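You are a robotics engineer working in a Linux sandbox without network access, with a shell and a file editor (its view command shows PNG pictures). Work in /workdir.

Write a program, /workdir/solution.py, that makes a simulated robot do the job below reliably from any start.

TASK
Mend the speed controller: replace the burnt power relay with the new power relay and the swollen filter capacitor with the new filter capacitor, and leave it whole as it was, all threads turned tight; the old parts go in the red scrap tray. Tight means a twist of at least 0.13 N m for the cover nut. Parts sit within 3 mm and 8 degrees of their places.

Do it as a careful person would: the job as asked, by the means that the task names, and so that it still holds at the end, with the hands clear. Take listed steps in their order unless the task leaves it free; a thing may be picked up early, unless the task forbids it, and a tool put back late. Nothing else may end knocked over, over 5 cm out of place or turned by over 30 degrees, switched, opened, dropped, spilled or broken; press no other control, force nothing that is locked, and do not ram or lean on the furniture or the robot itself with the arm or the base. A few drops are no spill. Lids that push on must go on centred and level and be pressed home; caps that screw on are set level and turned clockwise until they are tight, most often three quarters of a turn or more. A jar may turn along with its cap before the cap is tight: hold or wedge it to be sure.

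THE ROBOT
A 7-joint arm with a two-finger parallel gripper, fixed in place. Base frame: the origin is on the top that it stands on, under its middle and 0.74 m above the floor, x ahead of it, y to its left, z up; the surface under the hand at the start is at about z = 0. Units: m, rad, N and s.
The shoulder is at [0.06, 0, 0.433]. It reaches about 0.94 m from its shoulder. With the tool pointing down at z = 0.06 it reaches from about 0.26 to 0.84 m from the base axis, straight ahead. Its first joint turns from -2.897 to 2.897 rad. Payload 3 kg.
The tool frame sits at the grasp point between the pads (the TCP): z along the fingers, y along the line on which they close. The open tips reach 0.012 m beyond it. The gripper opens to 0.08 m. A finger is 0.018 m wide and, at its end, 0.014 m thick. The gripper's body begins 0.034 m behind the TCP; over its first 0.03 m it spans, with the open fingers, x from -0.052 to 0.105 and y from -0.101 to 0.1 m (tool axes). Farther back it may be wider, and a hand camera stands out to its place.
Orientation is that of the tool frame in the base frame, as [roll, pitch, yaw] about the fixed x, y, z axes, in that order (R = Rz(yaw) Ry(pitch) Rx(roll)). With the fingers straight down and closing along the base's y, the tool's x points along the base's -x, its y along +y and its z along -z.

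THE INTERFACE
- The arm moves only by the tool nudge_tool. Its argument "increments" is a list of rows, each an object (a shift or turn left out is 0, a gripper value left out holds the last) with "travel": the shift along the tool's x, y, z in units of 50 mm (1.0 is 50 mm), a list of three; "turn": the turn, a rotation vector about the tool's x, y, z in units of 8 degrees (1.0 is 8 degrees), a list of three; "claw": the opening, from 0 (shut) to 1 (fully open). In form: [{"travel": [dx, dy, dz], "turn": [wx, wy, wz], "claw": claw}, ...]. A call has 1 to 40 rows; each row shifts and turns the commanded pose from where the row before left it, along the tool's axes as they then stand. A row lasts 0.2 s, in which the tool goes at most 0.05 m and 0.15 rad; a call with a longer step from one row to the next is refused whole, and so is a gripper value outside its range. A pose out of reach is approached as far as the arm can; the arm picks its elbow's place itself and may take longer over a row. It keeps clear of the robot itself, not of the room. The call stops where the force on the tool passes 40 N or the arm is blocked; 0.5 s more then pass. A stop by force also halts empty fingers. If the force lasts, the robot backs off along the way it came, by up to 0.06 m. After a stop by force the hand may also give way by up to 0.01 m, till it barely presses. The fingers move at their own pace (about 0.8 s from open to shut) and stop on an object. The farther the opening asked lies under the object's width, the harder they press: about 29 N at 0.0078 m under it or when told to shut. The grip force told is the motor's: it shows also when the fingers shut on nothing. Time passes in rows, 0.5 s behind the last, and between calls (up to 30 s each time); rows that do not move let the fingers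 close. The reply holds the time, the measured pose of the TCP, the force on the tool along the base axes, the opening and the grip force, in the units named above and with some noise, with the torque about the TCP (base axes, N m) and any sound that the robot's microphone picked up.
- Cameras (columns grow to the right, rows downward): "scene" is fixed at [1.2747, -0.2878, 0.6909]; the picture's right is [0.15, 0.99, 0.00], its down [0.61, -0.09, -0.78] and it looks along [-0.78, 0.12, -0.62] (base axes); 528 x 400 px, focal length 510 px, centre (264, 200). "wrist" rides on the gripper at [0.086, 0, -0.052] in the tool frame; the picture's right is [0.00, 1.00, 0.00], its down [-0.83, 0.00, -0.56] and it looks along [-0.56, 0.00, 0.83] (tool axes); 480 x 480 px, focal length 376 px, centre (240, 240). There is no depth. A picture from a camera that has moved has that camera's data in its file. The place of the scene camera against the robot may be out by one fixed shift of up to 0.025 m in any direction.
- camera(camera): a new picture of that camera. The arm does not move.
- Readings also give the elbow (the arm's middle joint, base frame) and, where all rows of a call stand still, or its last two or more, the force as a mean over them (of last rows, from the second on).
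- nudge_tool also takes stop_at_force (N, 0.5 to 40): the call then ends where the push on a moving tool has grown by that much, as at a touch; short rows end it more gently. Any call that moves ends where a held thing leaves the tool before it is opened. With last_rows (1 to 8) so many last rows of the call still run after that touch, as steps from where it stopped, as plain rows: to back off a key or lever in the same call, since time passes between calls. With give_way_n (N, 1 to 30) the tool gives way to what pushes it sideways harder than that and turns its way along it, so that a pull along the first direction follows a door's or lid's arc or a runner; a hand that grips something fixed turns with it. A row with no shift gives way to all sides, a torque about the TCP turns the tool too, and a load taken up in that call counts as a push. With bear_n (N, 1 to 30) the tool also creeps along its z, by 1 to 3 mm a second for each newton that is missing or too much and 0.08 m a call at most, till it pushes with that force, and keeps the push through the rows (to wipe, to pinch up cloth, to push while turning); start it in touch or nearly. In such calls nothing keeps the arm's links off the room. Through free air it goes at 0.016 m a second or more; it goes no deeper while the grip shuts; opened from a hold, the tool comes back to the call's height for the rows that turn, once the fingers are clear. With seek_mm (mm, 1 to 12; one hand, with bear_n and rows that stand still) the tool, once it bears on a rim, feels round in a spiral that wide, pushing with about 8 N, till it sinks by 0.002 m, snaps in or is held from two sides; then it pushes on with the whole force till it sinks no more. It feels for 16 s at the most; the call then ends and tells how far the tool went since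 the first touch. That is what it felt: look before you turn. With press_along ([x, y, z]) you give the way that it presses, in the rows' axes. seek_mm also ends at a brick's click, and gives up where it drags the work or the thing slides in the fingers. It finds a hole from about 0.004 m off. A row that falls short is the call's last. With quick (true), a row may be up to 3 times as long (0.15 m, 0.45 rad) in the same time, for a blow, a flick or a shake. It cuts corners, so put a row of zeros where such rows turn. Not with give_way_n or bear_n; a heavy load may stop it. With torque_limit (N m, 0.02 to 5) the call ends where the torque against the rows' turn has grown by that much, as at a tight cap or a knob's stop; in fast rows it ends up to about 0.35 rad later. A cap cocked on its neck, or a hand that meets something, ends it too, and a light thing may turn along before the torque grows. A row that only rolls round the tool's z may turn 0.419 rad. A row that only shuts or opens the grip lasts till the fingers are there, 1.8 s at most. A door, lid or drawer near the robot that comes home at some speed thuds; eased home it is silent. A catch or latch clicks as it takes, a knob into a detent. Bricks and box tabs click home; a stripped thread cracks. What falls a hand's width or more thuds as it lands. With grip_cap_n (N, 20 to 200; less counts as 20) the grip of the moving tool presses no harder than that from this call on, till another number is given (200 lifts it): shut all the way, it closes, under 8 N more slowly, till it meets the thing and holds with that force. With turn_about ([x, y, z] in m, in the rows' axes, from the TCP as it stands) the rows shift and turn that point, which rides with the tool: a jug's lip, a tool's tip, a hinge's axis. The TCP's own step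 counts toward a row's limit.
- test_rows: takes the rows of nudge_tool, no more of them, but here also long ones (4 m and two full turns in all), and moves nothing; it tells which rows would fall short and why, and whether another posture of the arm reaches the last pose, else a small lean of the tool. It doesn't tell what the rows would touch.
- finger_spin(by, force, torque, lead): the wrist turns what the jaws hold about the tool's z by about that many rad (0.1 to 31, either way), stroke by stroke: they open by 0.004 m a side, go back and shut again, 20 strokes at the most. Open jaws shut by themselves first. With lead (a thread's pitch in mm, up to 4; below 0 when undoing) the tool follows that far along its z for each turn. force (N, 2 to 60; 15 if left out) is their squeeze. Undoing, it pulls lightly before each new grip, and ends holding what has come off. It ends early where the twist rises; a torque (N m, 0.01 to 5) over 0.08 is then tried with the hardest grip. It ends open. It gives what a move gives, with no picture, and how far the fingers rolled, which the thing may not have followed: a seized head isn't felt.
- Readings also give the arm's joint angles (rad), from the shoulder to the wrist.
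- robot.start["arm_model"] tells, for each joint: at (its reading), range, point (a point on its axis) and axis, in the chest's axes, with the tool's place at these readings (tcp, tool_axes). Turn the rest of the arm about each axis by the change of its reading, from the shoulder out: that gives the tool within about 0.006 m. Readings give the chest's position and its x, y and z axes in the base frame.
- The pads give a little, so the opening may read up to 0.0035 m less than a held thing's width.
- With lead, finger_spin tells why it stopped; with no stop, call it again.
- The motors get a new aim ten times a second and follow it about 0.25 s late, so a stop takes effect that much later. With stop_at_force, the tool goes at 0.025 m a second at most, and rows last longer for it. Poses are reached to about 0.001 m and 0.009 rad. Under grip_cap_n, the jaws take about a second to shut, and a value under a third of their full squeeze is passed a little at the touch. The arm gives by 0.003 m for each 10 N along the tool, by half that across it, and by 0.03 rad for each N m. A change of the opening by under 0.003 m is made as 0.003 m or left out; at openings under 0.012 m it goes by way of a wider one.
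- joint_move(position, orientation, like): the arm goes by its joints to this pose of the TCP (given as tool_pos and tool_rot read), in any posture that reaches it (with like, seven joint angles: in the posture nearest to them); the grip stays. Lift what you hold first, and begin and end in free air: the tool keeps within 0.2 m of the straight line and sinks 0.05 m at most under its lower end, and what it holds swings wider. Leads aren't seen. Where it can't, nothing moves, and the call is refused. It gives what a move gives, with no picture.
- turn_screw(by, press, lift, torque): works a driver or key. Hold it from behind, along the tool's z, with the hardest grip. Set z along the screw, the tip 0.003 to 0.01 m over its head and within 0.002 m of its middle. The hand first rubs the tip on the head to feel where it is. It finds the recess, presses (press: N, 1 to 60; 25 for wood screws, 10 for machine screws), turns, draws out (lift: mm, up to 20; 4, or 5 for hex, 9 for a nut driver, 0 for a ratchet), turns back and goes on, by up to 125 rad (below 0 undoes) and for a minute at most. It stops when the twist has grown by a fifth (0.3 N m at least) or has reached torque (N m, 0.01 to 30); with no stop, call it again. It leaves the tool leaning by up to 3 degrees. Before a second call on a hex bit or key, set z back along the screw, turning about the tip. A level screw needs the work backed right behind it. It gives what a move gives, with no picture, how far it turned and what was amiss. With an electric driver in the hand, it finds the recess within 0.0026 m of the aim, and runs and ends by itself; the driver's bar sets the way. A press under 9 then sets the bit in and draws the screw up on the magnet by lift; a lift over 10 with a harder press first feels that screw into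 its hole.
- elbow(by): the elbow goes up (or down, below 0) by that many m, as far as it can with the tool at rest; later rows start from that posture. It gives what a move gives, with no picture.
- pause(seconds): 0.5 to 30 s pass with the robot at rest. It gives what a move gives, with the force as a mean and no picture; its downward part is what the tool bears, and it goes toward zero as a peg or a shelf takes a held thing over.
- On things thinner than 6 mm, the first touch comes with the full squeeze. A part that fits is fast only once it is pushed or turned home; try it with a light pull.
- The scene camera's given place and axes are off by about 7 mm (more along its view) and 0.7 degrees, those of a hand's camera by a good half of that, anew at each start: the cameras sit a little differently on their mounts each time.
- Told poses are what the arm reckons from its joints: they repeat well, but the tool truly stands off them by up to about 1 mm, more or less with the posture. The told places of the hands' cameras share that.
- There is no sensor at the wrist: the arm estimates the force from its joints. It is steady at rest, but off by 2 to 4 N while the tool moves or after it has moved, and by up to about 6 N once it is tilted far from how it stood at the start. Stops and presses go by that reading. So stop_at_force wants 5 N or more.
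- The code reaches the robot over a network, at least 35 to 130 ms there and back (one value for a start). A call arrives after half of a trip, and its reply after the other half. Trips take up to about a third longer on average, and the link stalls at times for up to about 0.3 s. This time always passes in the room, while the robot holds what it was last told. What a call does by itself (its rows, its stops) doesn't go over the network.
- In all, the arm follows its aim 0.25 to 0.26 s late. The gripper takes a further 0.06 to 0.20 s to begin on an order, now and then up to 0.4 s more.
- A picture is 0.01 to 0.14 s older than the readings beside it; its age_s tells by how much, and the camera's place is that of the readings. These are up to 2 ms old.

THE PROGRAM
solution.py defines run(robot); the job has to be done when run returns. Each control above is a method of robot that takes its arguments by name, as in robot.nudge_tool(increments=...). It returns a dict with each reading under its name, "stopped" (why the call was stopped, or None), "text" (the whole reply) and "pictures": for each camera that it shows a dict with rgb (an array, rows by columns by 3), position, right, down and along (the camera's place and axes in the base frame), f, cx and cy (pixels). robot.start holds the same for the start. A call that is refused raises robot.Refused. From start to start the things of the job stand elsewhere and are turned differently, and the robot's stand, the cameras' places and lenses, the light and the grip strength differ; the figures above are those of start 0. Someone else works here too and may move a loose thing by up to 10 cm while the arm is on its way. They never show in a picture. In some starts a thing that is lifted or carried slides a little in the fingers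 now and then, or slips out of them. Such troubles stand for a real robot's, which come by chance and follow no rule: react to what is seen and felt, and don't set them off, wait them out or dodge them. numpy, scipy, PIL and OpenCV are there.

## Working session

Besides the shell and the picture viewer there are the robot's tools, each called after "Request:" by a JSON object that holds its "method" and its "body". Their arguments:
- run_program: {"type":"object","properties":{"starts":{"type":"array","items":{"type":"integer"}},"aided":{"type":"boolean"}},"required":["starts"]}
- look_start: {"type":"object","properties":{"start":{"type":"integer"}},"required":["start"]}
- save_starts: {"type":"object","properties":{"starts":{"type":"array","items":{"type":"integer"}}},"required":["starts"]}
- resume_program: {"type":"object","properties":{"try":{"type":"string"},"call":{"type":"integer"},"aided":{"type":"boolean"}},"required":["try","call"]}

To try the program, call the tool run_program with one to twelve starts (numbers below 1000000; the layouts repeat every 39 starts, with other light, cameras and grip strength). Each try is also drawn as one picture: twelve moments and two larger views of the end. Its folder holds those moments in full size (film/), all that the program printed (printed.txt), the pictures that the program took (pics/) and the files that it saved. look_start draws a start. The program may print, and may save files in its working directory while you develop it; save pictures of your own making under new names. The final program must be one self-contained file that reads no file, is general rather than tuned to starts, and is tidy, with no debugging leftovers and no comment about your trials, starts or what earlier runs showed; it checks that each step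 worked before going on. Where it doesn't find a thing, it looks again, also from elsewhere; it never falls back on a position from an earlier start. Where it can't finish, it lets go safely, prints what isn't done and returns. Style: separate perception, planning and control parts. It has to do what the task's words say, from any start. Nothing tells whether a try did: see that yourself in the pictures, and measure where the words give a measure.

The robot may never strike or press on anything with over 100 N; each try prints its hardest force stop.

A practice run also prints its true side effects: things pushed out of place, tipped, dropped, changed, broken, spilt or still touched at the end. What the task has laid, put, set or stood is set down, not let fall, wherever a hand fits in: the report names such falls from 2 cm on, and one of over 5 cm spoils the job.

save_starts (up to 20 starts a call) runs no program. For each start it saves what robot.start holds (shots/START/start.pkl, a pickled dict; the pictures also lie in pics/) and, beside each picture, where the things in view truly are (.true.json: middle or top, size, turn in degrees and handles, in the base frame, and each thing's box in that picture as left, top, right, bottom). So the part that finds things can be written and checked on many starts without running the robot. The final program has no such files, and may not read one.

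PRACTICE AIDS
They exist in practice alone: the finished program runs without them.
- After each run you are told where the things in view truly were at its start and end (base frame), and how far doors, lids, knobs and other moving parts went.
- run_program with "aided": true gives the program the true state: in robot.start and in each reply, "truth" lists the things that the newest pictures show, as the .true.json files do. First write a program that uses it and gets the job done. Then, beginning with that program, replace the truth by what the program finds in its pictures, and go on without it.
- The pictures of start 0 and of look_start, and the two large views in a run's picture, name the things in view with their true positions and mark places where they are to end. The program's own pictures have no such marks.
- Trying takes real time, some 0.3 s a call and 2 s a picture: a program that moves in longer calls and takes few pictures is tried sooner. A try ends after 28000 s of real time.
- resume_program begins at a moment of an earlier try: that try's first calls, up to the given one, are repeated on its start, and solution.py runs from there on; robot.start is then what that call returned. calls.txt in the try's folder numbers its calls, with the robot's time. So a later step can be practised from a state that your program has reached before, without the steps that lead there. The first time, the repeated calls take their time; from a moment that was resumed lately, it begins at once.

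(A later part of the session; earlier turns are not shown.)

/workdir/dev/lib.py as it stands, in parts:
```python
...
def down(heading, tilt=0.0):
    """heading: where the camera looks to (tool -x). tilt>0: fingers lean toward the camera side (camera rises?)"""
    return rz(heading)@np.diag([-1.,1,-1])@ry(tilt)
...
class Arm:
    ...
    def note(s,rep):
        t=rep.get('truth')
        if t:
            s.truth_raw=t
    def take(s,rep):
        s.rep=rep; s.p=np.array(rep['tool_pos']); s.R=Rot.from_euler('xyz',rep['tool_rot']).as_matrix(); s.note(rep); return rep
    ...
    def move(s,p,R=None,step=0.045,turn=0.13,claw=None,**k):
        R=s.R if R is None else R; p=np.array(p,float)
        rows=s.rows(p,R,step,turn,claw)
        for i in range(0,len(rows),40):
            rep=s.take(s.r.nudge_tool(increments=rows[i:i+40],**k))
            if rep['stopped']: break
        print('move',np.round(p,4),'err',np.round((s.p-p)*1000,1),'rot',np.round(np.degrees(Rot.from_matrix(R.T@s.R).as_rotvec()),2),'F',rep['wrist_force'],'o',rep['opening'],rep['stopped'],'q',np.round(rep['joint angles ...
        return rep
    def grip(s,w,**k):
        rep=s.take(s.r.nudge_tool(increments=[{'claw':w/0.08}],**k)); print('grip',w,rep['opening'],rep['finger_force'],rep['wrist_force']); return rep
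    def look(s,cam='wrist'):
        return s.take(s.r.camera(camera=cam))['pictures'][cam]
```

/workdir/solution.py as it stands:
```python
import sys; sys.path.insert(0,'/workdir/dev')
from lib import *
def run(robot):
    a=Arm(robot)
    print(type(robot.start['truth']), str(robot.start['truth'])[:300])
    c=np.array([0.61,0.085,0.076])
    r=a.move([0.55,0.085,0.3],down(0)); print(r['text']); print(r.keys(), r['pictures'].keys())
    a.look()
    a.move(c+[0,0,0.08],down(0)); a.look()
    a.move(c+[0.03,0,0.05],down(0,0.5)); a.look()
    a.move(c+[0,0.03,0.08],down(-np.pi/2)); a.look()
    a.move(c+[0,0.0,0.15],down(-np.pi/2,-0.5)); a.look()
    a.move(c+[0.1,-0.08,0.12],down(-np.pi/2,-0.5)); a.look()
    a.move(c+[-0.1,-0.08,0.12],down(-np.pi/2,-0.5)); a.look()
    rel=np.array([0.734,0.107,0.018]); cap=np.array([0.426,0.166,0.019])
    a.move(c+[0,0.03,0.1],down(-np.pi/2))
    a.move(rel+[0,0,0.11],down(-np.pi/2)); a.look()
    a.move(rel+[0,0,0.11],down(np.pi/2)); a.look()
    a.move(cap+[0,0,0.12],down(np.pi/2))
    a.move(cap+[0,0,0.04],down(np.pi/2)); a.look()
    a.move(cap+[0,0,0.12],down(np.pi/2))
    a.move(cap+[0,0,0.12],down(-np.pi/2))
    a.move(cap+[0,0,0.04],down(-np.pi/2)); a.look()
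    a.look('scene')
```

Request:
{"method": "run_program", "body": {"starts": [27], "aided": true}}

```text
start 27: the program crashed; ended at 2 s after 2 calls; force stops 0; side effects: none; picture: runs/004_start27/film.png
truly, at the start (base frame, m): vented cover middle [0.61, 0.085, 0.055], turned 180.0 degrees; cover nut middle [0.674, 0.085, 0.083], turned -180.0 degrees; cover nut middle [0.546, 0.085, 0.083], turned -180.0 degrees; new power relay middle [0.734, 0.107, 0.018], turned 67.0 degrees; new filter capacitor middle [0.426, 0.166, 0.019], turned -108.0 degrees; red scrap tray top [0.42, 0.05, 0.012], turned 0.0 degrees; speed controller base middle [0.61, 0.085, 0.045], turned 180.0 degrees; repair jig middle [0.61, 0.095, 0.006], turned 180.0 degrees; scrap tray middle [0.42, 0.05, 0.019], turned 180.0 degrees
truly, at the end (base frame, m): vented cover middle [0.61, 0.085, 0.055], turned 180.0 degrees; cover nut middle [0.674, 0.085, 0.083], turned -180.0 degrees; cover nut middle [0.546, 0.085, 0.083], turned -180.0 degrees; new power relay middle [0.734, 0.107, 0.018], turned 67.0 degrees; new filter capacitor middle [0.426, 0.166, 0.019], turned -108.0 degrees; red scrap tray top [0.42, 0.05, 0.012], turned 0.0 degrees; speed controller base middle [0.61, 0.085, 0.045], turned 180.0 degrees; repair jig middle [0.61, 0.095, 0.006], turned 180.0 degrees; scrap tray middle [0.42, 0.05, 0.019], turned 180.0 degrees; speed controller leaflet middle [0.595, -0.214, 0.133], turned 178.0 degrees
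<class 'list'> [{'name': 'vented cover', 'centre': [0.61, 0.085, 0.055], 'size': [0.16, 0.104, 0.07], 'yaw': 180.0, 'tilt': 0, 'foot_top_z': [0.02, 0.091]}, {'name': 'cover nut', 'centre': [0.674, 0.085, 0.083], 'size': [0.022, 0.022, 0.013], 'yaw': -180.0, 'tilt': 0, 'foot_top_z': [0.076, 0.089]}, {'name': 'cover
move [0.55  0.085 0.3  ] err [0.2 0.8 0.3] rot [ 0.03 -0.   -0.03] F [0.6, -1.0, -0.4] o 0.0802 None q [ 0.32  0.05 -0.15  2.39  0.01  0.71  0.17]
clock: 2.1
tool_pos: [0.5502, 0.0858, 0.3003]
tool_rot: [-3.141, 0.0, -3.141]
wrist_force: [0.6, -1.0, -0.4]
ft_torque: [0.03, -0.07, -0.01]
opening: 0.0802
finger_force: 0.0
joint angles: [0.325, 0.047, -0.152, 2.386, 0.01, 0.71, 0.166]
elbow: [0.1551, 0.0192, 0.7451]
joints allow a turn about the tool's z of: [1.92, -3.665]
chest position: [-0.0001, -0.0001, 0.433]
chest axes: [[1.0, 0.0, 0.0], [0.0, 1.0, 0.0], [0.0, 0.0, 1.0]]
dict_keys(['stopped', 'text', 'clock', 'tool_pos', 'tool_rot', 'wrist_force', 'ft_torque', 'opening', 'finger_force', 'joint angles', 'elbow', "joints allow a turn about the tool's z of", 'chest position', 'chest axes', 'truth', 'pictures']) dict_keys([])
Traceback (most recent call last):
  File "solution.py", line 8, in run
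    a.look()
    ~~~~~~^^
  File "/workdir/dev/lib.py", line 39, in look
    return s.take(s.r.camera(camera=cam))['pictures'][cam]
           ~~~~~~^^^^^^^^^^^^^^^^^^^^^^^^
  File "/workdir/dev/lib.py", line 18, in take
    s.rep=rep; s.p=np.array(rep['tool_pos']); s.R=Rot.from_euler('xyz',rep['tool_rot']).as_matrix(); s.note(rep); return rep
                            ~~~^^^^^^^^^^^^
KeyError: 'tool_pos'
```

```bash
cd /workdir; python3 - <<'E'
s=open('dev/lib.py').read()
s=s.replace("return s.take(s.r.camera(camera=cam))['pictures'][cam]","rep=s.r.camera(camera=cam); s.note(rep); s.camrep=rep; return rep['pictures'][cam]")
open('dev/lib.py','w').write(s)
s=open('solution.py').read()
s=s.replace("    a.look('scene')","    a.look('scene'); print(a.camrep.keys(), a.camrep['text'])").replace("print(r['text']); print(r.keys(), r['pictures'].keys())","").replace("    print(type(robot.start['truth']), str(robot.start['truth'])[:300])\n","")
open('solution.py','w').write(s)
E
```

```text
(no output)
```

Request:
{"method": "run_program", "body": {"starts": [27], "aided": true}}

```text
start 27: the program ran to its end; ended at 22 s after 27 calls; force stops 0; side effects: none; picture: runs/005_start27/film.png
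truly, at the start (base frame, m): vented cover middle [0.61, 0.085, 0.055], turned 180.0 degrees; cover nut middle [0.674, 0.085, 0.083], turned -180.0 degrees; cover nut middle [0.546, 0.085, 0.083], turned -180.0 degrees; new power relay middle [0.734, 0.107, 0.018], turned 67.0 degrees; new filter capacitor middle [0.426, 0.166, 0.019], turned -108.0 degrees; red scrap tray top [0.42, 0.05, 0.012], turned 0.0 degrees; speed controller base middle [0.61, 0.085, 0.045], turned 180.0 degrees; repair jig middle [0.61, 0.095, 0.006], turned 180.0 degrees; scrap tray middle [0.42, 0.05, 0.019], turned 180.0 degrees
truly, at the end (base frame, m): vented cover middle [0.61, 0.085, 0.055], turned 180.0 degrees; cover nut middle [0.674, 0.085, 0.083], turned -180.0 degrees; cover nut middle [0.546, 0.085, 0.083], turned -180.0 degrees; new power relay middle [0.734, 0.107, 0.018], turned 67.0 degrees; new filter capacitor middle [0.426, 0.166, 0.019], turned -108.0 degrees; red scrap tray top [0.42, 0.05, 0.012], turned 0.0 degrees; scrap tray middle [0.42, 0.05, 0.019], turned 180.0 degrees; repair jig middle [0.61, 0.095, 0.006], turned 180.0 degrees; speed controller base middle [0.61, 0.085, 0.045], turned 180.0 degrees; yellow bench cloth middle [0.245, -0.188, 0.024], its own corners [[0.273, -0.252, 0.002], [0.185, -0.257, 0.021], [0.171, -0.129, 0.014], [0.356, -0.253, 0.001]], 17% lying open; speed controller leaflet middle [0.595, -0.214, 0.133], turned 178.0 degrees
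move [0.55  0.085 0.3  ] err [ 0.  -1.  -0.3] rot [-0.21  0.   -0.09] F [-0.1, -0.8, -1.3] o 0.0802 None q [ 0.32  0.05 -0.15  2.39  0.02  0.71  0.16]
move [0.61  0.085 0.156] err [ 0.1 -0.2  0.2] rot [ 0.02  0.11 -0.03] F [0.2, -0.1, 1.0] o 0.0802 None q [ 0.27  0.5  -0.1   2.18  0.11  0.47  0.07]
move [0.64  0.085 0.126] err [0.9 0.2 0.5] rot [ 0.16 -0.23  0.08] F [0.7, -1.5, -0.7] o 0.0802 None q [ 0.19  0.84 -0.08  1.57  0.12  1.22  0.06]
move [0.61  0.115 0.156] err [-0.9 -0.5  0.8] rot [ 0.02 -0.06  0.27] F [1.6, -0.8, -1.6] o 0.0802 None q [ 0.63  0.56 -0.4   2.15  0.43  0.52  1.49]
move [0.61  0.085 0.226] err [ 0.8  0.  -1.2] rot [ 0.26  0.17 -0.11] F [-0.6, 1.0, -2.5] o 0.0802 None q [ 1.09  0.6  -0.84  2.1  -0.05  0.78  1.91]
move [0.71  0.005 0.196] err [-0.1  1.   0.4] rot [ 0.2  -0.06 -0.01] F [1.1, 1.1, -2.3] o 0.0802 None q [ 0.75  0.84 -0.73  1.77  0.04  0.79  1.73]
move [0.51  0.005 0.196] err [-0.4 -1.4 -1.2] rot [-0.44  0.06  0.09] F [0.4, -1.4, -1.5] o 0.0802 None q [ 1.35  0.59 -1.12  2.52  0.09  0.47  1.76]
move [0.61  0.115 0.176] err [ 0.4  0.7 -0.2] rot [ 0.09 -0.23  0.1 ] F [0.9, 1.0, -0.7] o 0.0802 None q [ 0.79  0.55 -0.56  2.14  0.52  0.58  1.43]
move [0.734 0.107 0.128] err [-1.  -0.1  0.6] rot [ 0.49 -0.11  0.1 ] F [0.7, 0.3, 0.1] o 0.0802 None q [ 0.56  0.92 -0.47  1.6   0.54  0.77  1.42]
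move [0.734 0.107 0.128] err [0.  0.7 0.1] rot [   0.53   -0.41 -124.72] F [0.4, -1.2, 0.2] o 0.0802 None q [ 1.05  1.5  -1.29  1.53  1.49  1.3   2.08]
move [0.426 0.166 0.139] err [308.1 -59.1 -10.9] rot [   0.53   -0.41 -124.72] F [0.2, -0.8, 0.5] o 0.0802 None q [ 1.05  1.5  -1.29  1.53  1.49  1.3   2.08]
move [0.426 0.166 0.059] err [308.1 -59.1  69.1] rot [   0.53   -0.41 -124.72] F [0.3, -0.9, 0.4] o 0.0802 None q [ 1.05  1.5  -1.29  1.53  1.49  1.3   2.08]
move [0.426 0.166 0.139] err [308.1 -59.1 -10.9] rot [   0.53   -0.41 -124.72] F [0.3, -1.0, 0.5] o 0.0802 None q [ 1.05  1.5  -1.29  1.53  1.49  1.3   2.08]
move [0.426 0.166 0.139] err [-1.2 -0.3 -1.1] rot [-0.32 -0.11 -0.01] F [1.1, 0.3, -0.2] o 0.0802 None q [ 1.96  1.16 -1.25  2.55  1.59  1.05  1.04]
move [0.426 0.166 0.059] err [ 0.8 -0.1 -0.5] rot [-0.03 -0.23  0.1 ] F [-0.2, -0.5, -1.7] o 0.0802 None q [ 1.83  1.26 -1.03  2.44  1.78  0.99  0.99]
dict_keys(['stopped', 'text', 'taken', 'truth', 'pictures']) taken
```

```bash
cd /workdir; ls runs/005_start27 runs/005_start27/pics; head -5 runs/005_start27/calls.txt | cut -c1-300; cat > dev/mont.py <<'E'
import sys,cv2,numpy as np
out=sys.argv[1]; cols=int(sys.argv[2]); sc=float(sys.argv[3]); fs=sys.argv[4:]
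ims=[]
for f in fs:
    im=cv2.imread(f); im=cv2.resize(im,None,fx=sc,fy=sc,interpolation=cv2.INTER_CUBIC if sc>1 else cv2.INTER_AREA)
    cv2.putText(im,f.split('/')[-1][:12],(3,14),0,0.5,(0,255,255),1); ims.append(im)
h=max(i.shape[0] for i in ims); w=max(i.shape[1] for i in ims)
rows=(len(ims)+cols-1)//cols
M=np.zeros((rows*h,cols*w,3),np.uint8)
for k,i in enumerate(ims): M[k//cols*h:k//cols*h+i.shape[0],k%cols*w:k%cols*w+i.shape[1]]=i
cv2.imwrite(out,M)
E
python3 dev/mont.py tmp/m.png 4 1 $(ls runs/005_start27/pics/*wrist.png | tail -n 11)
```

```text
runs/005_start27:
calls.txt
film
film.png
pics
printed.txt
solution.py

runs/005_start27/pics:
000_scene.json
000_scene.png
000_wrist.json
000_wrist.png
002_wrist.json
002_wrist.png
004_wrist.json
004_wrist.png
006_wrist.json
006_wrist.png
009_wrist.json
009_wrist.png
011_wrist.json
011_wrist.png
013_wrist.json
013_wrist.png
015_wrist.json
015_wrist.png
019_wrist.json
019_wrist.png
021_wrist.json
021_wrist.png
025_wrist.json
025_wrist.png
029_wrist.json
029_wrist.png
030_scene.json
030_scene.png
1 1.3 s nudge_tool
2 1.4 s camera
3 2.7 s nudge_tool
4 2.8 s camera
5 4.2 s nudge_tool
```

View /workdir/tmp/m.png

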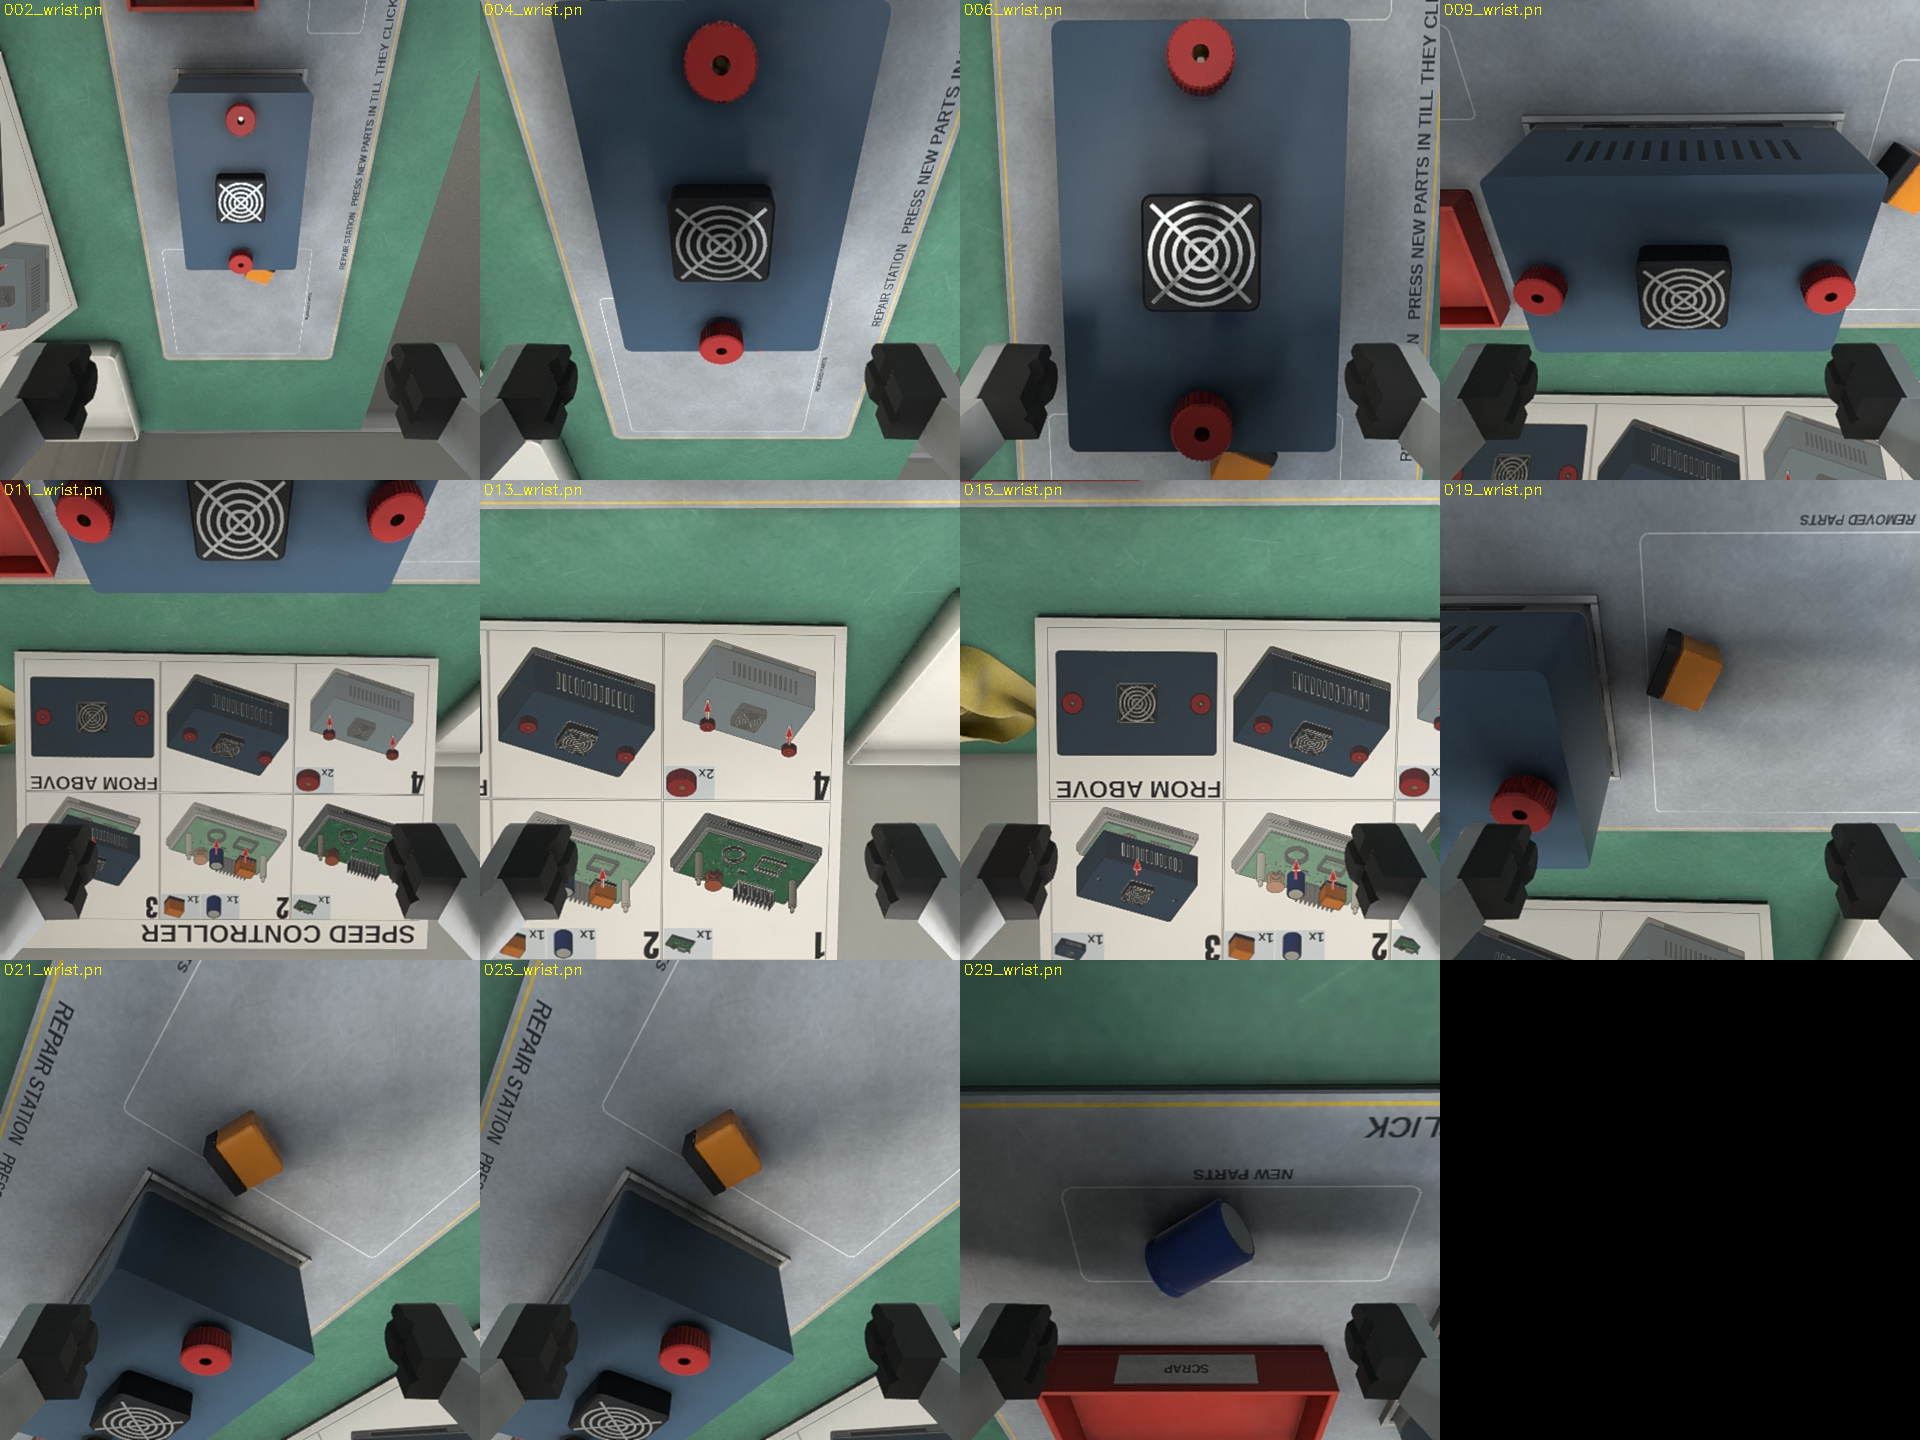

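```bash
cd /workdir; cat > solution.py <<'E'
import sys; sys.path.insert(0,'/workdir/dev')
from lib import *
def tr(a,name):
    a.look('scene')
    print([ (t['name'],t.get('centre'),t.get('yaw'),t.get('tilt')) for t in a.truth_raw if name in t['name']])
def run(robot):
    a=Arm(robot)
    c=np.array([0.61,0.085,0.076])
    for k,n in enumerate([np.array([0.546,0.085,0.0895]),np.array([0.674,0.085,0.0895])]):
        a.move(n+[0,0,0.05],down(0),claw=0.04)
        a.move(n+[0,0,0.005],down(0)); a.move(n,down(0)); a.look()
        for i in range(4):
            r=a.take(robot.finger_spin(by=-6.3,lead=-1.0,force=20)); print(r['text'] if k==0 else r['stopped'])
            tr(a,'nut')
            if r['opening']<0.024: break
        a.look()
        a.move(a.p+[0,0,0.03]); a.look()
        d=np.array([0.50+0.04*k,0.17,0.008+0.0135])
        a.move(d+[0,0,0.10],down(0)); a.move(d+[0,0,0.01]); a.move(d); a.grip(0.04); a.move(d+[0,0,0.1]); 
    a.move(c+[0,0,0.06],down(0),claw=0.06); a.look()
    a.move(c+[0,0,0.0135],down(0)); a.grip(0.0); a.look()
    a.move(c+[0,0,0.1],down(0),step=0.02); a.look(); tr(a,'cover')
E
```

```text
(no output)
```

Request:
{"method": "run_program", "body": {"starts": [27], "aided": true}}

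```text
start 27: the program ran to its end; ended at 148 s after 42 calls; force stops 1, the hardest at 40 N; side effects: none; picture: runs/006_start27/film.png
truly, at the start (base frame, m): vented cover middle [0.61, 0.085, 0.055], turned 180.0 degrees; cover nut middle [0.674, 0.085, 0.083], turned -180.0 degrees; cover nut middle [0.546, 0.085, 0.083], turned -180.0 degrees; new power relay middle [0.734, 0.107, 0.018], turned 67.0 degrees; new filter capacitor middle [0.426, 0.166, 0.019], turned -108.0 degrees; red scrap tray top [0.42, 0.05, 0.012], turned 0.0 degrees; speed controller base middle [0.61, 0.085, 0.045], turned 180.0 degrees; repair jig middle [0.61, 0.095, 0.006], turned 180.0 degrees; scrap tray middle [0.42, 0.05, 0.019], turned 180.0 degrees
truly, at the end (base frame, m): vented cover middle [0.61, 0.085, 0.055], turned -180.0 degrees; cover nut middle [0.674, 0.085, 0.083], turned -180.0 degrees; cover nut middle [0.546, 0.085, 0.086], turned -176.0 degrees; new power relay middle [0.734, 0.107, 0.018], turned 67.0 degrees; red scrap tray top [0.42, 0.05, 0.012], turned 0.0 degrees; repair jig middle [0.61, 0.095, 0.006], turned 180.0 degrees; speed controller base middle [0.61, 0.085, 0.045], turned -180.0 degrees; scrap tray middle [0.42, 0.05, 0.019], turned 180.0 degrees; speed controller leaflet middle [0.595, -0.214, 0.133], turned 178.0 degrees
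he readings are from after the stop); the commanded pose is now the measured one q [-0.93  1.16  1.06  2.26 -1.54  0.92 -3.58]
move [0.5    0.17   0.0215] err [ 0.  -1.3  0.5] rot [0. 0. 0.] F [0.8, 0.3, -0.2] o 0.0346 None q [-0.8   1.27  0.94  2.18 -1.68  0.88 -3.47]
grip 0.04 0.0403 0.1 [0.7, -0.2, -0.6]
move [0.5    0.17   0.1215] err [-0.1  0.  -0.3] rot [0. 0. 0.] F [1.7, -0.9, -0.9] o 0.0403 None q [-0.93  1.12  1.15  2.32 -1.49  0.96 -3.53]
move [0.674  0.085  0.1395] err [-163.5   80.1  -16.7] rot [-0.36  0.27 80.02] F [0.6, 1.0, -1.2] o 0.0403 None q [-0.95  1.16  1.17  2.3  -1.5   1.   -3.65]
move [0.674  0.085  0.0945] err [-163.4   80.1   28.2] rot [-0.32  0.22 80.08] F [0.8, 1.0, -1.2] o 0.0403 None q [-0.95  1.16  1.17  2.3  -1.5   1.   -3.65]
move [0.674  0.085  0.0895] err [-163.4   80.1   33.3] rot [-0.32  0.22 80.08] F [0.9, 1.1, -1.2] o 0.0403 None q [-0.95  1.16  1.17  2.3  -1.5   1.   -3.65]
the jaws are shut, and hold nothing
[('cover nut', [0.674, 0.085, 0.083], -180.0, 0), ('cover nut', [0.546, 0.085, 0.086], -176.0, 0)]
move [0.5106 0.1651 0.1526] err [ 0.9 -0.1 -8.8] rot [-0.06 -0.06  0.52] F [1.3, -0.3, -1.0] o 0.0 None q [-1.02  1.26  1.27  2.31 -1.53  1.14 -3.65]
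move [0.54   0.17   0.1215] err [-28.4  -5.   22.3] rot [-0.32  0.13 80.59] F [1.4, -0.3, -0.9] o 0.0 None q [-1.02  1.26  1.27  2.31 -1.53  1.14 -3.65]
move [0.54   0.17   0.0315] err [ 1.1 -0.9  0.7] rot [ 0.18 -0.06  0.11] F [-0.6, 0.3, 0.4] o 0.0 None q [-0.83  1.37  1.02  2.09 -1.66  1.   -3.65]
move [0.54   0.17   0.0215] err [ 1.5 -1.5  9.1] rot [-0.64 -1.03  0.05] F [-4.0, -6.8, 23.4] o 0.0 None q [-0.82  1.36  1.02  2.08 -1.68  1.   -3.63]
grip 0.04 0.0399 0.1 [0.6, 0.9, -0.7]
move [0.54   0.17   0.1215] err [ -0.3  -0.8 -59.7] rot [0.17 1.2  0.01] F [0.1, -0.6, -2.6] o 0.0399 None q [-0.83  1.27  1.04  2.13 -1.58  0.96 -3.64]
move [0.61  0.085 0.136] err [-70.3  84.2 -74.3] rot [-0.27 -0.23 80.82] F [0.1, -0.5, -2.6] o 0.06 None q [-0.83  1.27  1.04  2.13 -1.58  0.96 -3.64]
move [0.61   0.085  0.0895] err [-70.3  84.2 -27.8] rot [-0.27 -0.23 80.82] F [0.0, -0.6, -2.7] o 0.06 None q [-0.83  1.27  1.04  2.13 -1.58  0.96 -3.64]
grip 0.0 0.0 19.3 [0.0, -0.6, -2.5]
move [0.61  0.085 0.176] err [ -70.3   84.2 -114.3] rot [-0.27 -0.23 80.82] F [0.0, -0.6, -2.6] o 0.0 None q [-0.83  1.27  1.04  2.13 -1.58  0.96 -3.64]
[('vented cover', [0.61, 0.085, 0.055], -180.0, 0), ('cover nut', [0.674, 0.085, 0.083], -180.0, 0), ('cover nut', [0.546, 0.085, 0.086], -176.0, 0)]
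```

```bash
cd /workdir; grep -v -e chest -e elbow runs/006_start27/printed.txt | head -70 | cut -c1-330; cat runs/006_start27/calls.txt | head -22
```

```text
move [0.546  0.085  0.1395] err [ 0.  -0.3  0.2] rot [-0.09  0.06 -0.09] F [0.1, 2.0, -0.4] o 0.0399 None q [ 0.24  0.43 -0.06  2.39  0.08  0.32  0.11]
move [0.546  0.085  0.0945] err [ 0.1  0.9 -0.4] rot [ 0.03 -0.   -0.09] F [0.7, -0.3, 0.7] o 0.0399 None q [ 0.23  0.56 -0.04  2.35  0.1   0.23  0.1 ]
move [0.546  0.085  0.0895] err [ 0.4 -0.4 -0.1] rot [ 0.03 -0.   -0.09] F [0.9, 0.9, 1.1] o 0.0399 None q [ 0.23  0.58 -0.04  2.35  0.1   0.22  0.1 ]
clock: 27.6
tool_pos: [0.5458, 0.0849, 0.0907]
tool_rot: [3.14, -0.005, 0.017]
wrist_force: [-0.2, -0.2, -1.2]
mean force: [-0.14, -0.17, -1.11]
ft_torque: [0.05, -0.14, -0.03]
opening: 0.0346
finger_force: 0.0
joint angles: [-0.44, 0.674, 0.487, 2.281, -0.908, 0.382, -2.337]
fingers rolled: -6.301
strokes: 3
[('cover nut', [0.674, 0.085, 0.083], -180.0, 0), ('cover nut', [0.546, 0.085, 0.084], -179.0, 0)]
clock: 59.9
tool_pos: [0.5454, 0.0852, 0.092]
tool_rot: [3.14, -0.007, 0.038]
wrist_force: [-0.7, 0.0, -0.8]
mean force: [-0.65, 0.01, -0.95]
ft_torque: [0.12, -0.07, -0.05]
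opening: 0.0346
finger_force: 0.1
joint angles: [-0.464, 0.679, 0.508, 2.279, -0.935, 0.391, -2.342]
fingers rolled: -6.301
strokes: 3
[('cover nut', [0.674, 0.085, 0.083], 180.0, 0), ('cover nut', [0.546, 0.085, 0.085], -178.0, 0)]
clock: 91.5
tool_pos: [0.5453, 0.0852, 0.0922]
tool_rot: [-3.136, -0.007, 0.063]
wrist_force: [-0.5, 0.4, 0.0]
mean force: [-0.47, 0.51, 0.08]
ft_torque: [-0.05, -0.07, 0.06]
opening: 0.0346
finger_force: 0.0
joint angles: [-0.483, 0.684, 0.524, 2.279, -0.942, 0.394, -2.365]
fingers rolled: -6.301
strokes: 3
[('cover nut', [0.674, 0.085, 0.083], 180.0, 0), ('cover nut', [0.546, 0.085, 0.085], -177.0, 0)]
clock: 123.5
tool_pos: [0.5456, 0.0853, 0.0933]
tool_rot: [-3.137, -0.005, 0.08]
wrist_force: [1.2, -0.5, 0.4]
mean force: [1.2, -0.54, 0.4]
ft_torque: [0.08, 0.08, -0.03]
opening: 0.0346
finger_force: 0.1
joint angles: [-0.494, 0.686, 0.534, 2.279, -0.948, 0.401, -2.379]
fingers rolled: -6.301
strokes: 3
[('cover nut', [0.674, 0.085, 0.083], 180.0, 0), ('cover nut', [0.546, 0.085, 0.086], -177.0, 0)]
move [0.5456 0.0853 0.1233] err [ 0.1 -0.5 -0.1] rot [ 0.06  0.11 -0.  ] F [0.5, 0.4, -1.3] o 0.0346 None q [-0.56  0.61  0.61  2.32 -0.87  0.44 -2.44]
move [0.5    0.17   0.1215] err [ 22.2 -41.2   0.6] rot [-0.32  0.31 85.12] F [1.0, 0.1, -2.4] o 0.0346 None q [-1.01  1.11  1.14  2.3  -1.47  0.96 -3.64]
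move [0.5    0.17   0.0315] err [ 14.4 -24.7  55.9] rot [-0.07 -0.06 -0.11] F [0.4, 2.7, -1.4] o 0.0346 stopped in row 3: the force on the tool passed its limit at 40 N (the readings are from after the stop); the commanded pose is now the measured one q [-0.93  1.16  1.06  2.26 -1.54  0.92 -3.58]
move [0.5    0.17   0.0215] err [ 0.  -1.3  0.5] rot [0. 0. 0.] F [0.8, 0.3, -0.2] o 0.0346 None q [-0.8   1.27  0.94  2.18 -1.68  0.88 -3.47]
grip 0.04 0.0403 0.1 [0.7, -0.2, -0.6]
move [0.5    0.17   0.1215] err [-0.1  0.  -0.3] rot [0. 0. 0.] F [1.7, -0.9, -0.9] o 0.0403 None q [-0.93  1.12  1.15  2.32 -1.49  0.96 -3.53]
move [0.674  0.085  0.1395] err [-163.5   80.1  -16.7] rot [-0.36  0.27 80.02] F [0.6, 1.0, -1.2] o 0.0403 None q [-0.95  1.16  1.17  2.3  -1.5   1.   -3.65]
move [0.674  0.085  0.0945] err [-163.4   80.1   28.2] rot [-0.32  0.22 80.08] F [0.8, 1.0, -1.2] o 0.0403 None q [-0.95  1.16  1.17  2.3  -1.5   1.   -3.65]
move [0.674  0.085  0.0895] err [-163.4   80.1   33.3] rot [-0.32  0.22 80.08] F [0.9, 1.1, -1.2] o 0.0403 None q [-0.95  1.16  1.17  2.3  -1.5   1.   -3.65]
the jaws are shut, and hold nothing
[('cover nut', [0.674, 0.085, 0.083], -180.0, 0), ('cover nut', [0.546, 0.085, 0.086], -176.0, 0)]
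move [0.5106 0.1651 0.1526] err [ 0.9 -0.1 -8.8] rot [-0.06 -0.06  0.52] F [1.3, -0.3, -1.0] o 0.0 None q [-1.02  1.26  1.27  2.31 -1.53  1.14 -3.65]
move [0.54   0.17   0.1215] err [-28.4  -5.   22.3] rot [-0.32  0.13 80.59] F [1.4, -0.3, -0.9] o 0.0 None q [-1.02  1.26  1.27  2.31 -1.53  1.14 -3.65]
move [0.54   0.17   0.0315] err [ 1.1 -0.9  0.7] rot [ 0.18 -0.06  0.11] F [-0.6, 0.3, 0.4] o 0.0 None q [-0.83  1.37  1.02  2.09 -1.66  1.   -3.65]
move [0.54   0.17   0.0215] err [ 1.5 -1.5  9.1] rot [-0.64 -1.03  0.05] F [-4.0, -6.8, 23.4] o 0.0 None q [-0.82  1.36  1.02  2.08 -1.68  1.   -3.63]
grip 0.04 0.0399 0.1 [0.6, 0.9, -0.7]
move [0.54   0.17   0.1215] err [ -0.3  -0.8 -59.7] rot [0.17 1.2  0.01] F [0.1, -0.6, -2.6] o 0.0399 None q [-0.83  1.27  1.04  2.13 -1.58  0.96 -3.64]
move [0.61  0.085 0.136] err [-70.3  84.2 -74.3] rot [-0.27 -0.23 80.82] F [0.1, -0.5, -2.6] o 0.06 None q [-0.83  1.27  1.04  2.13 -1.58  0.96 -3.64]
move [0.61   0.085  0.0895] err [-70.3  84.2 -27.8] rot [-0.27 -0.23 80.82] F [0.0, -0.6, -2.7] o 0.06 None q [-0.83  1.27  1.04  2.13 -1.58  0.96 -3.64]
1 1.8 s nudge_tool
2 2.7 s nudge_tool
3 3.4 s nudge_tool
4 3.5 s camera
5 27.6 s finger_spin
6 27.7 s camera
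7 59.9 s finger_spin
8 59.9 s camera
9 91.5 s finger_spin
10 91.6 s camera
11 123.5 s finger_spin
12 123.6 s camera
13 123.7 s camera
14 124.4 s nudge_tool
15 124.4 s camera
16 127.7 s nudge_tool
17 128.7 s nudge_tool
18 129.6 s nudge_tool
19 130.6 s nudge_tool
20 131.7 s nudge_tool
21 132.5 s nudge_tool
22 133.2 s nudge_tool
```

```bash
cd /workdir; cat >> dev/lib.py <<'E'

class Kin:
    def __init__(s,start):
        m=start['arm_model']; s.at=np.array(m['at']); s.lo,s.hi=np.array(m['range']).T
        C=np.array(start['chest axes']).T; o=np.array(start['chest position'])
        s.pt=np.array(m['point'])@C.T+o; s.ax=np.array(m['axis'])@C.T; s.ax/=np.linalg.norm(s.ax,axis=1)[:,None]
        s.p0=C@np.array(m['tcp'])+o; s.R0=Rot.from_matrix(C@np.array(m['tool_axes']).T).as_matrix()
        s.K=np.array([[[0,-a[2],a[1]],[a[2],0,-a[0]],[-a[1],a[0],0]] for a in s.ax]); s.K2=s.K@s.K
    def fk(s,q):
        d=q-s.at; Rs=np.eye(3)+np.sin(d)[:,None,None]*s.K+(1-np.cos(d))[:,None,None]*s.K2
        R=np.eye(3);t=np.zeros(3);P=np.zeros((7,3));A=np.zeros((7,3))
        for i in range(7):
            P[i]=R@s.pt[i]+t;A[i]=R@s.ax[i]
            R=R@Rs[i]; t=P[i]-R@s.pt[i]
        return R@s.p0+t,R@s.R0,P,A
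    def ik(s,p,R,q0=None,margin=0.08):
        if q0 is None:
            b=np.arctan2(p[1],p[0]); h=np.arctan2(-R[1,0],-R[0,0]) if abs(R[2,0])<0.9 else np.arctan2(-R[0,1],R[1,1])
            q7=(b-h+0.785+np.pi)%(2*np.pi)-np.pi-0.785
            q0=np.array([b,0.7,0,1.9,0,0.6,q7])
        q=np.clip(q0,s.lo+margin,s.hi-margin)
        for it in range(60):
            pp,RR,P,A=s.fk(q)
            e=np.r_[p-pp,0.3*Rot.from_matrix(R@RR.T).as_rotvec()]
            J=np.vstack([np.cross(A,pp-P).T,0.3*A.T])
            Ji=J.T@np.linalg.inv(J@J.T+1e-4*np.eye(6))
            g=np.zeros(7); g[2]=-q[2]
            g+=2*(np.maximum(0,s.lo+0.3-q)-np.maximum(0,q-s.hi+0.3))
            dq=Ji@e+(0.5*(g-Ji@(J@g)) if it<45 else 0)
            dq*=min(1,0.4/ (np.abs(dq).max()+1e-9))
            q=np.clip(q+dq,s.lo+margin,s.hi-margin)
        return q,np.linalg.norm(e)
def jmove(s,p,R):
    if not hasattr(s,'kin'): s.kin=Kin(s.r.start)
    p=np.array(p,float); q,e=s.kin.ik(p,R); t=s.rep['clock']
    rep=s.take(s.r.joint_move(position=p.tolist(),orientation=Rot.from_matrix(R).as_euler('xyz').tolist(),like=q.tolist()))
    print('jmove',np.round(p,4),'err',np.round((s.p-p)*1000,1),'ik',np.round(q,2),round(e,4),'q',np.round(rep['joint angles'],2),rep['stopped'],'dt',round(rep['clock']-t,1))
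Arm.jmove=jmove
E
cat > solution.py <<'E'
import sys; sys.path.insert(0,'/workdir/dev')
from lib import *
def tr(a,name):
    a.look('scene')
    print([ (t['name'],t.get('centre'),t.get('yaw'),t.get('tilt')) for t in a.truth_raw if name in t['name']])
def run(robot):
    a=Arm(robot)
    c=np.array([0.61,0.085,0.076])
    for k,n in enumerate([np.array([0.546,0.085,0.0895]),np.array([0.674,0.085,0.0895])]):
        a.jmove(n+[0,0,0.08],down(0)); a.move(n+[0,0,0.04],down(0),claw=0.04)
        a.move(n,down(0)); a.look()
        for i in range(4):
            r=a.take(robot.finger_spin(by=-31,lead=-0.8,force=20)); print([l for l in r['text'].split('\n') if not l.startswith(('chest','elbow','joints al','ft_','wrist_'))],r['stopped'])
            tr(a,'nut')
            if r['opening']<0.024: break
        a.look()
        a.move(a.p+[0,0,0.06]); a.look()
        d=np.array([0.40+0.05*k,0.05,0.012+0.0135])
        a.jmove(d+[0,0,0.14],down(0)); a.look(); a.move(d+[0,0,0.01]); a.move(d); a.grip(0.04); a.move(d+[0,0,0.14]); 
    a.jmove(c+[0,0,0.08],down(0)); a.grip(0.06); a.look()
    a.move(c+[0,0,0.0135],down(0)); a.grip(0.0); a.look()
    a.move(c+[0,0,0.1],down(0),step=0.02); a.look(); tr(a,'cover')
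E
```

```text
(no output)
```

Request:
{"method": "run_program", "body": {"starts": [27], "aided": true}}

```text
start 27: the program ran to its end; ended at 370 s after 47 calls; force stops 0; side effects: mend cover is still touched; picture: runs/007_start27/film.png
truly, at the start (base frame, m): vented cover middle [0.61, 0.085, 0.055], turned 180.0 degrees; cover nut middle [0.674, 0.085, 0.083], turned -180.0 degrees; cover nut middle [0.546, 0.085, 0.083], turned -180.0 degrees; new power relay middle [0.734, 0.107, 0.018], turned 67.0 degrees; new filter capacitor middle [0.426, 0.166, 0.019], turned -108.0 degrees; red scrap tray top [0.42, 0.05, 0.012], turned 0.0 degrees; speed controller base middle [0.61, 0.085, 0.045], turned 180.0 degrees; repair jig middle [0.61, 0.095, 0.006], turned 180.0 degrees; scrap tray middle [0.42, 0.05, 0.019], turned 180.0 degrees
truly, at the end (base frame, m): vented cover middle [0.609, 0.085, 0.142], turned 180.0 degrees; new power relay middle [0.749, 0.044, 0.018], turned 64.0 degrees; new filter capacitor middle [0.425, 0.168, 0.019], turned 126.0 degrees; speed controller base middle [0.609, 0.085, 0.045], turned -180.0 degrees; repair jig middle [0.61, 0.095, 0.006], turned -180.0 degrees; speed controller leaflet middle [0.595, -0.214, 0.133], turned 178.0 degrees
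3.131, 0.005, 0.871]', 'mean force: [0.63, 0.43, -1.0]', 'opening: 0.0346', 'finger_force: 0.0', 'joint angles: [-0.504, 0.96, 0.658, 1.82, -0.92, 0.696, -3.314]', 'fingers rolled: -16.581', 'strokes: 6'] None
[('cover nut', [0.673, 0.085, 0.085], 49.0, 0), ('cover nut', [0.4, 0.05, 0.019], -22.0, 0)]
['clock: 321.5', 'tool_pos: [0.6734, 0.0853, 0.0929]', 'tool_rot: [3.127, -0.002, 0.873]', 'mean force: [0.28, 0.47, -1.23]', 'opening: 0.0346', 'finger_force: 0.2', 'joint angles: [-0.503, 0.949, 0.653, 1.829, -0.913, 0.682, -3.316]', 'fingers rolled: -15.708', 'strokes: 6'] None
[('cover nut', [0.673, 0.086, 0.087], -134.0, 0), ('cover nut', [0.4, 0.05, 0.019], -22.0, 0)]
['clock: 352.0', 'tool_pos: [0.6735, 0.086, 0.0992]', 'tool_rot: [3.131, -0.003, 0.87]', 'opening: 0.0213', 'finger_force: 19.4', 'joint angles: [-0.511, 0.939, 0.665, 1.834, -0.902, 0.691, -3.321]', 'fingers rolled: -6.283', 'strokes: 3', 'stopped: it has come off its thread and is still held'] it has come off its thread and is still held
[('cover nut', [0.673, 0.086, 0.093], -135.0, 0), ('cover nut', [0.4, 0.05, 0.019], -22.0, 0)]
move [0.6735 0.086  0.1592] err [-0.3  0.   0.3] rot [ 0.11 -0.06 -0.  ] F [0.7, 0.4, -1.7] o 0.0213 None q [-0.58  0.82  0.75  1.89 -0.82  0.76 -3.36]
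jmove [0.45   0.05   0.1655] err [ 0.4 -0.1 -0.1] ik [0.13 0.19 0.   2.73 0.   0.22 0.13] 0.0 q [ 0.15  0.19 -0.02  2.73  0.    0.23  0.13] None dt 5.5
move [0.45   0.05   0.0355] err [-0.1  0.7  0.5] rot [ 0.   -0.12 -0.11] F [0.4, -0.5, -2.4] o 0.0213 None q [ 0.14  0.66 -0.    2.58  0.01 -0.09  0.12]
move [0.45   0.05   0.0255] err [ 0.4  0.5 -0.7] rot [-0.    0.11 -0.  ] F [0.9, -0.1, -1.7] o 0.0213 None q [ 0.14  0.7  -0.    2.56  0.01 -0.11  0.12]
grip 0.04 0.0403 0.2 [1.0, -0.2, -1.5]
move [0.45   0.05   0.1655] err [-0.3 -1.4 -0.2] rot [-0.   -0.11  0.12] F [0.9, -0.8, -3.4] o 0.0403 None q [ 0.15  0.18 -0.02  2.73  0.    0.22  0.12]
jmove [0.61  0.085 0.156] err [ 0.1  0.7 -0.1] ik [0.15 0.5  0.   2.18 0.   0.46 0.15] 0.0 q [ 0.17  0.5  -0.01  2.18  0.    0.47  0.15] None dt 1.7
grip 0.06 0.0604 0.0 [0.2, 0.3, -0.3]
move [0.61   0.085  0.0895] err [ 0.1 -0.2  0.6] rot [ 0.02 -0.4   0.32] F [0.1, 0.2, -1.9] o 0.0604 None q [ 0.16  0.67 -0.01  2.13  0.01  0.34  0.15]
grip 0.0 0.0399 25.1 [-0.7, -0.8, -1.0]
move [0.61  0.085 0.176] err [-0.1  0.6 -0.3] rot [-0.09  0.11  0.32] F [0.1, -0.8, -3.7] o 0.0399 None q [ 0.16  0.45 -0.    2.19  0.01  0.5   0.15]
[('vented cover', [0.609, 0.085, 0.141], 180.0, 0)]
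```

```bash
cd /workdir; cat $(ls -d runs/* | tail -1)/printed.txt | head -12 | cut -c1-500
```

```text
jmove [0.546  0.085  0.1695] err [-0.3  0.6  0.6] ik [0.17 0.35 0.   2.41 0.   0.38 0.17] 0.0 q [ 0.17  0.35  0.    2.41 -0.    0.38  0.18] None dt 2.1
move [0.546  0.085  0.1295] err [ 0.2 -0.4 -0.5] rot [ 0.03 -0.   -0.03] F [0.7, 0.0, 0.4] o 0.0399 None q [ 0.17  0.46  0.    2.38 -0.    0.3   0.18]
move [0.546  0.085  0.0895] err [ 1.2 -0.1  0.2] rot [ 0.03 -0.   -0.03] F [1.1, -0.8, -1.0] o 0.0399 None q [ 0.17  0.58  0.    2.34 -0.    0.22  0.18]
['clock: 68.8', 'tool_pos: [0.5458, 0.0846, 0.091]', 'tool_rot: [3.133, 0.004, 1.058]', 'mean force: [1.47, -0.63, 0.38]', 'opening: 0.0346', 'finger_force: 0.0', 'joint angles: [-0.62, 0.754, 0.654, 2.257, -1.105, 0.494, -3.26]', 'fingers rolled: -16.755', 'strokes: 6'] None
[('cover nut', [0.674, 0.085, 0.083], 180.0, 0), ('cover nut', [0.546, 0.085, 0.085], 60.0, 0)]
['clock: 139.6', 'tool_pos: [0.5454, 0.0855, 0.0931]', 'tool_rot: [3.137, -0.007, 1.059]', 'mean force: [1.56, 0.75, -0.53]', 'opening: 0.0346', 'finger_force: 0.1', 'joint angles: [-0.63, 0.754, 0.665, 2.26, -1.1, 0.489, -3.269]', 'fingers rolled: -15.708', 'strokes: 6'] None
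[('cover nut', [0.674, 0.085, 0.083], 180.0, 0), ('cover nut', [0.546, 0.085, 0.087], -122.0, 0)]
['clock: 169.4', 'tool_pos: [0.5456, 0.0858, 0.0986]', 'tool_rot: [3.14, -0.007, 1.063]', 'opening: 0.0213', 'finger_force: 19.2', 'joint angles: [-0.649, 0.745, 0.684, 2.267, -1.087, 0.499, -3.283]', 'fingers rolled: -6.283', 'strokes: 3', 'stopped: it has come off its thread and is still held'] it has come off its thread and is still held
[('cover nut', [0.674, 0.085, 0.083], 180.0, 0), ('cover nut', [0.546, 0.086, 0.092], -123.0, 0)]
move [0.5456 0.0858 0.1586] err [-0.6  0.1  0.2] rot [0. 0. 0.] F [1.5, 0.0, -2.0] o 0.0213 None q [-0.78  0.61  0.85  2.34 -0.92  0.56 -3.4 ]
jmove [0.4    0.05   0.1655] err [ 0.9 -0.2  0. ] ik [0.15 0.1  0.   2.88 0.   0.16 0.15] 0.0 q [ 0.11  0.1   0.04  2.88 -0.    0.16  0.14] None dt 5.6
move [0.4    0.05   0.0355] err [-0.8 -0.2  0.3] rot [-0.   -0.    0.53] F [-0.7, 0.3, 0.1] o 0.0213 None q [ 0.14  0.65 -0.    2.71 -0.02 -0.21  0.17]
```

```bash
cd /workdir; cat > dev/rect.py <<'E'
import pickle,json,numpy as np,cv2
def proj(c,P):
    d=P-c['position']; z=d@c['along']
    return np.stack([c['cx']+c['f']*(d@c['right'])/z,c['cy']+c['f']*(d@c['down'])/z],-1)
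ims=[]
for i in [0,2,4,6,8,15]:
    t=json.load(open(f'shots/{i}/pics/000_scene.true.json'))
    s=pickle.load(open(f'shots/{i}/start.pkl','rb')); c=s['pictures']['scene']
    cv=t['things'][0]; a=np.radians(cv['yaw']); o=np.array(cv['centre']); o[2]=0
    X,Y=np.meshgrid(np.arange(-0.5,0.9,0.002),np.arange(0.5,-0.4,-0.002))
    P=o+X[...,None]*[np.cos(a),np.sin(a),0]+Y[...,None]*[-np.sin(a),np.cos(a),0]
    uv=proj(c,P).astype(np.float32)
    im=cv2.remap(c['rgb'][:,:,::-1],uv[...,0],uv[...,1],cv2.INTER_LINEAR)
    for x in range(0,700,50): cv2.line(im,(x,0),(x,450),(255,255,0) if x==250 else (90,90,90),1)
    for y in range(0,450,50): cv2.line(im,(0,y),(700,y),(255,255,0) if y==250 else (90,90,90),1)
    b=(-o@[np.cos(a),np.sin(a),0],-o@[-np.sin(a),np.cos(a),0]); cv2.circle(im,(int(250+b[0]*500),int(250-b[1]*500)),5,(0,0,255),-1)
    ims.append(im)
cv2.imwrite('tmp/m.png',np.vstack([np.hstack(ims[j*2:j*2+2]) for j in range(3)]))
E
python3 dev/rect.py; tail -3 runs/007_start27/calls.txt
cat > solution.py <<'E'
import sys; sys.path.insert(0,'/workdir/dev')
from lib import *
import pickle
def run(robot):
    a=Arm(robot); a.kin=Kin(pickle.load(open('/workdir/shots/27/start.pkl','rb')))
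    c=np.array([0.61,0.085,0.076])
    d=np.array([0.60,0.28,0.0695])
    a.move(d+[0,0,0.1]); a.look('scene'); a.move(d+[0,0,0.005]); a.move(d-[0,0,0.005],stop_at_force=6); a.grip(0.08); a.move(d+[0,0,0.1]); a.look()
    a.jmove(c+[0,0,0.08],down(0)); a.look()
    for t in a.truth_raw: print(t)
    a.move(c+[0.03,0,0.04],down(0,0.5)); a.look()
    a.move(c+[0.0,0.02,0.04],down(0,0)); 
    a.move(c+[0.0,0.02,0.03],down(-1.57,0)); a.look()
    a.move(c+[0.0,0.02,0.08],down(-1.57,0));
    a.jmove(c+[0.0,0.02,0.08],down(1.57,0))
    a.move(c+[0.0,0.02,0.03],down(1.57,0)); a.look()
    a.look('scene')
E
```

```text
45 369.7 s nudge_tool
46 369.8 s camera
47 369.8 s camera
```

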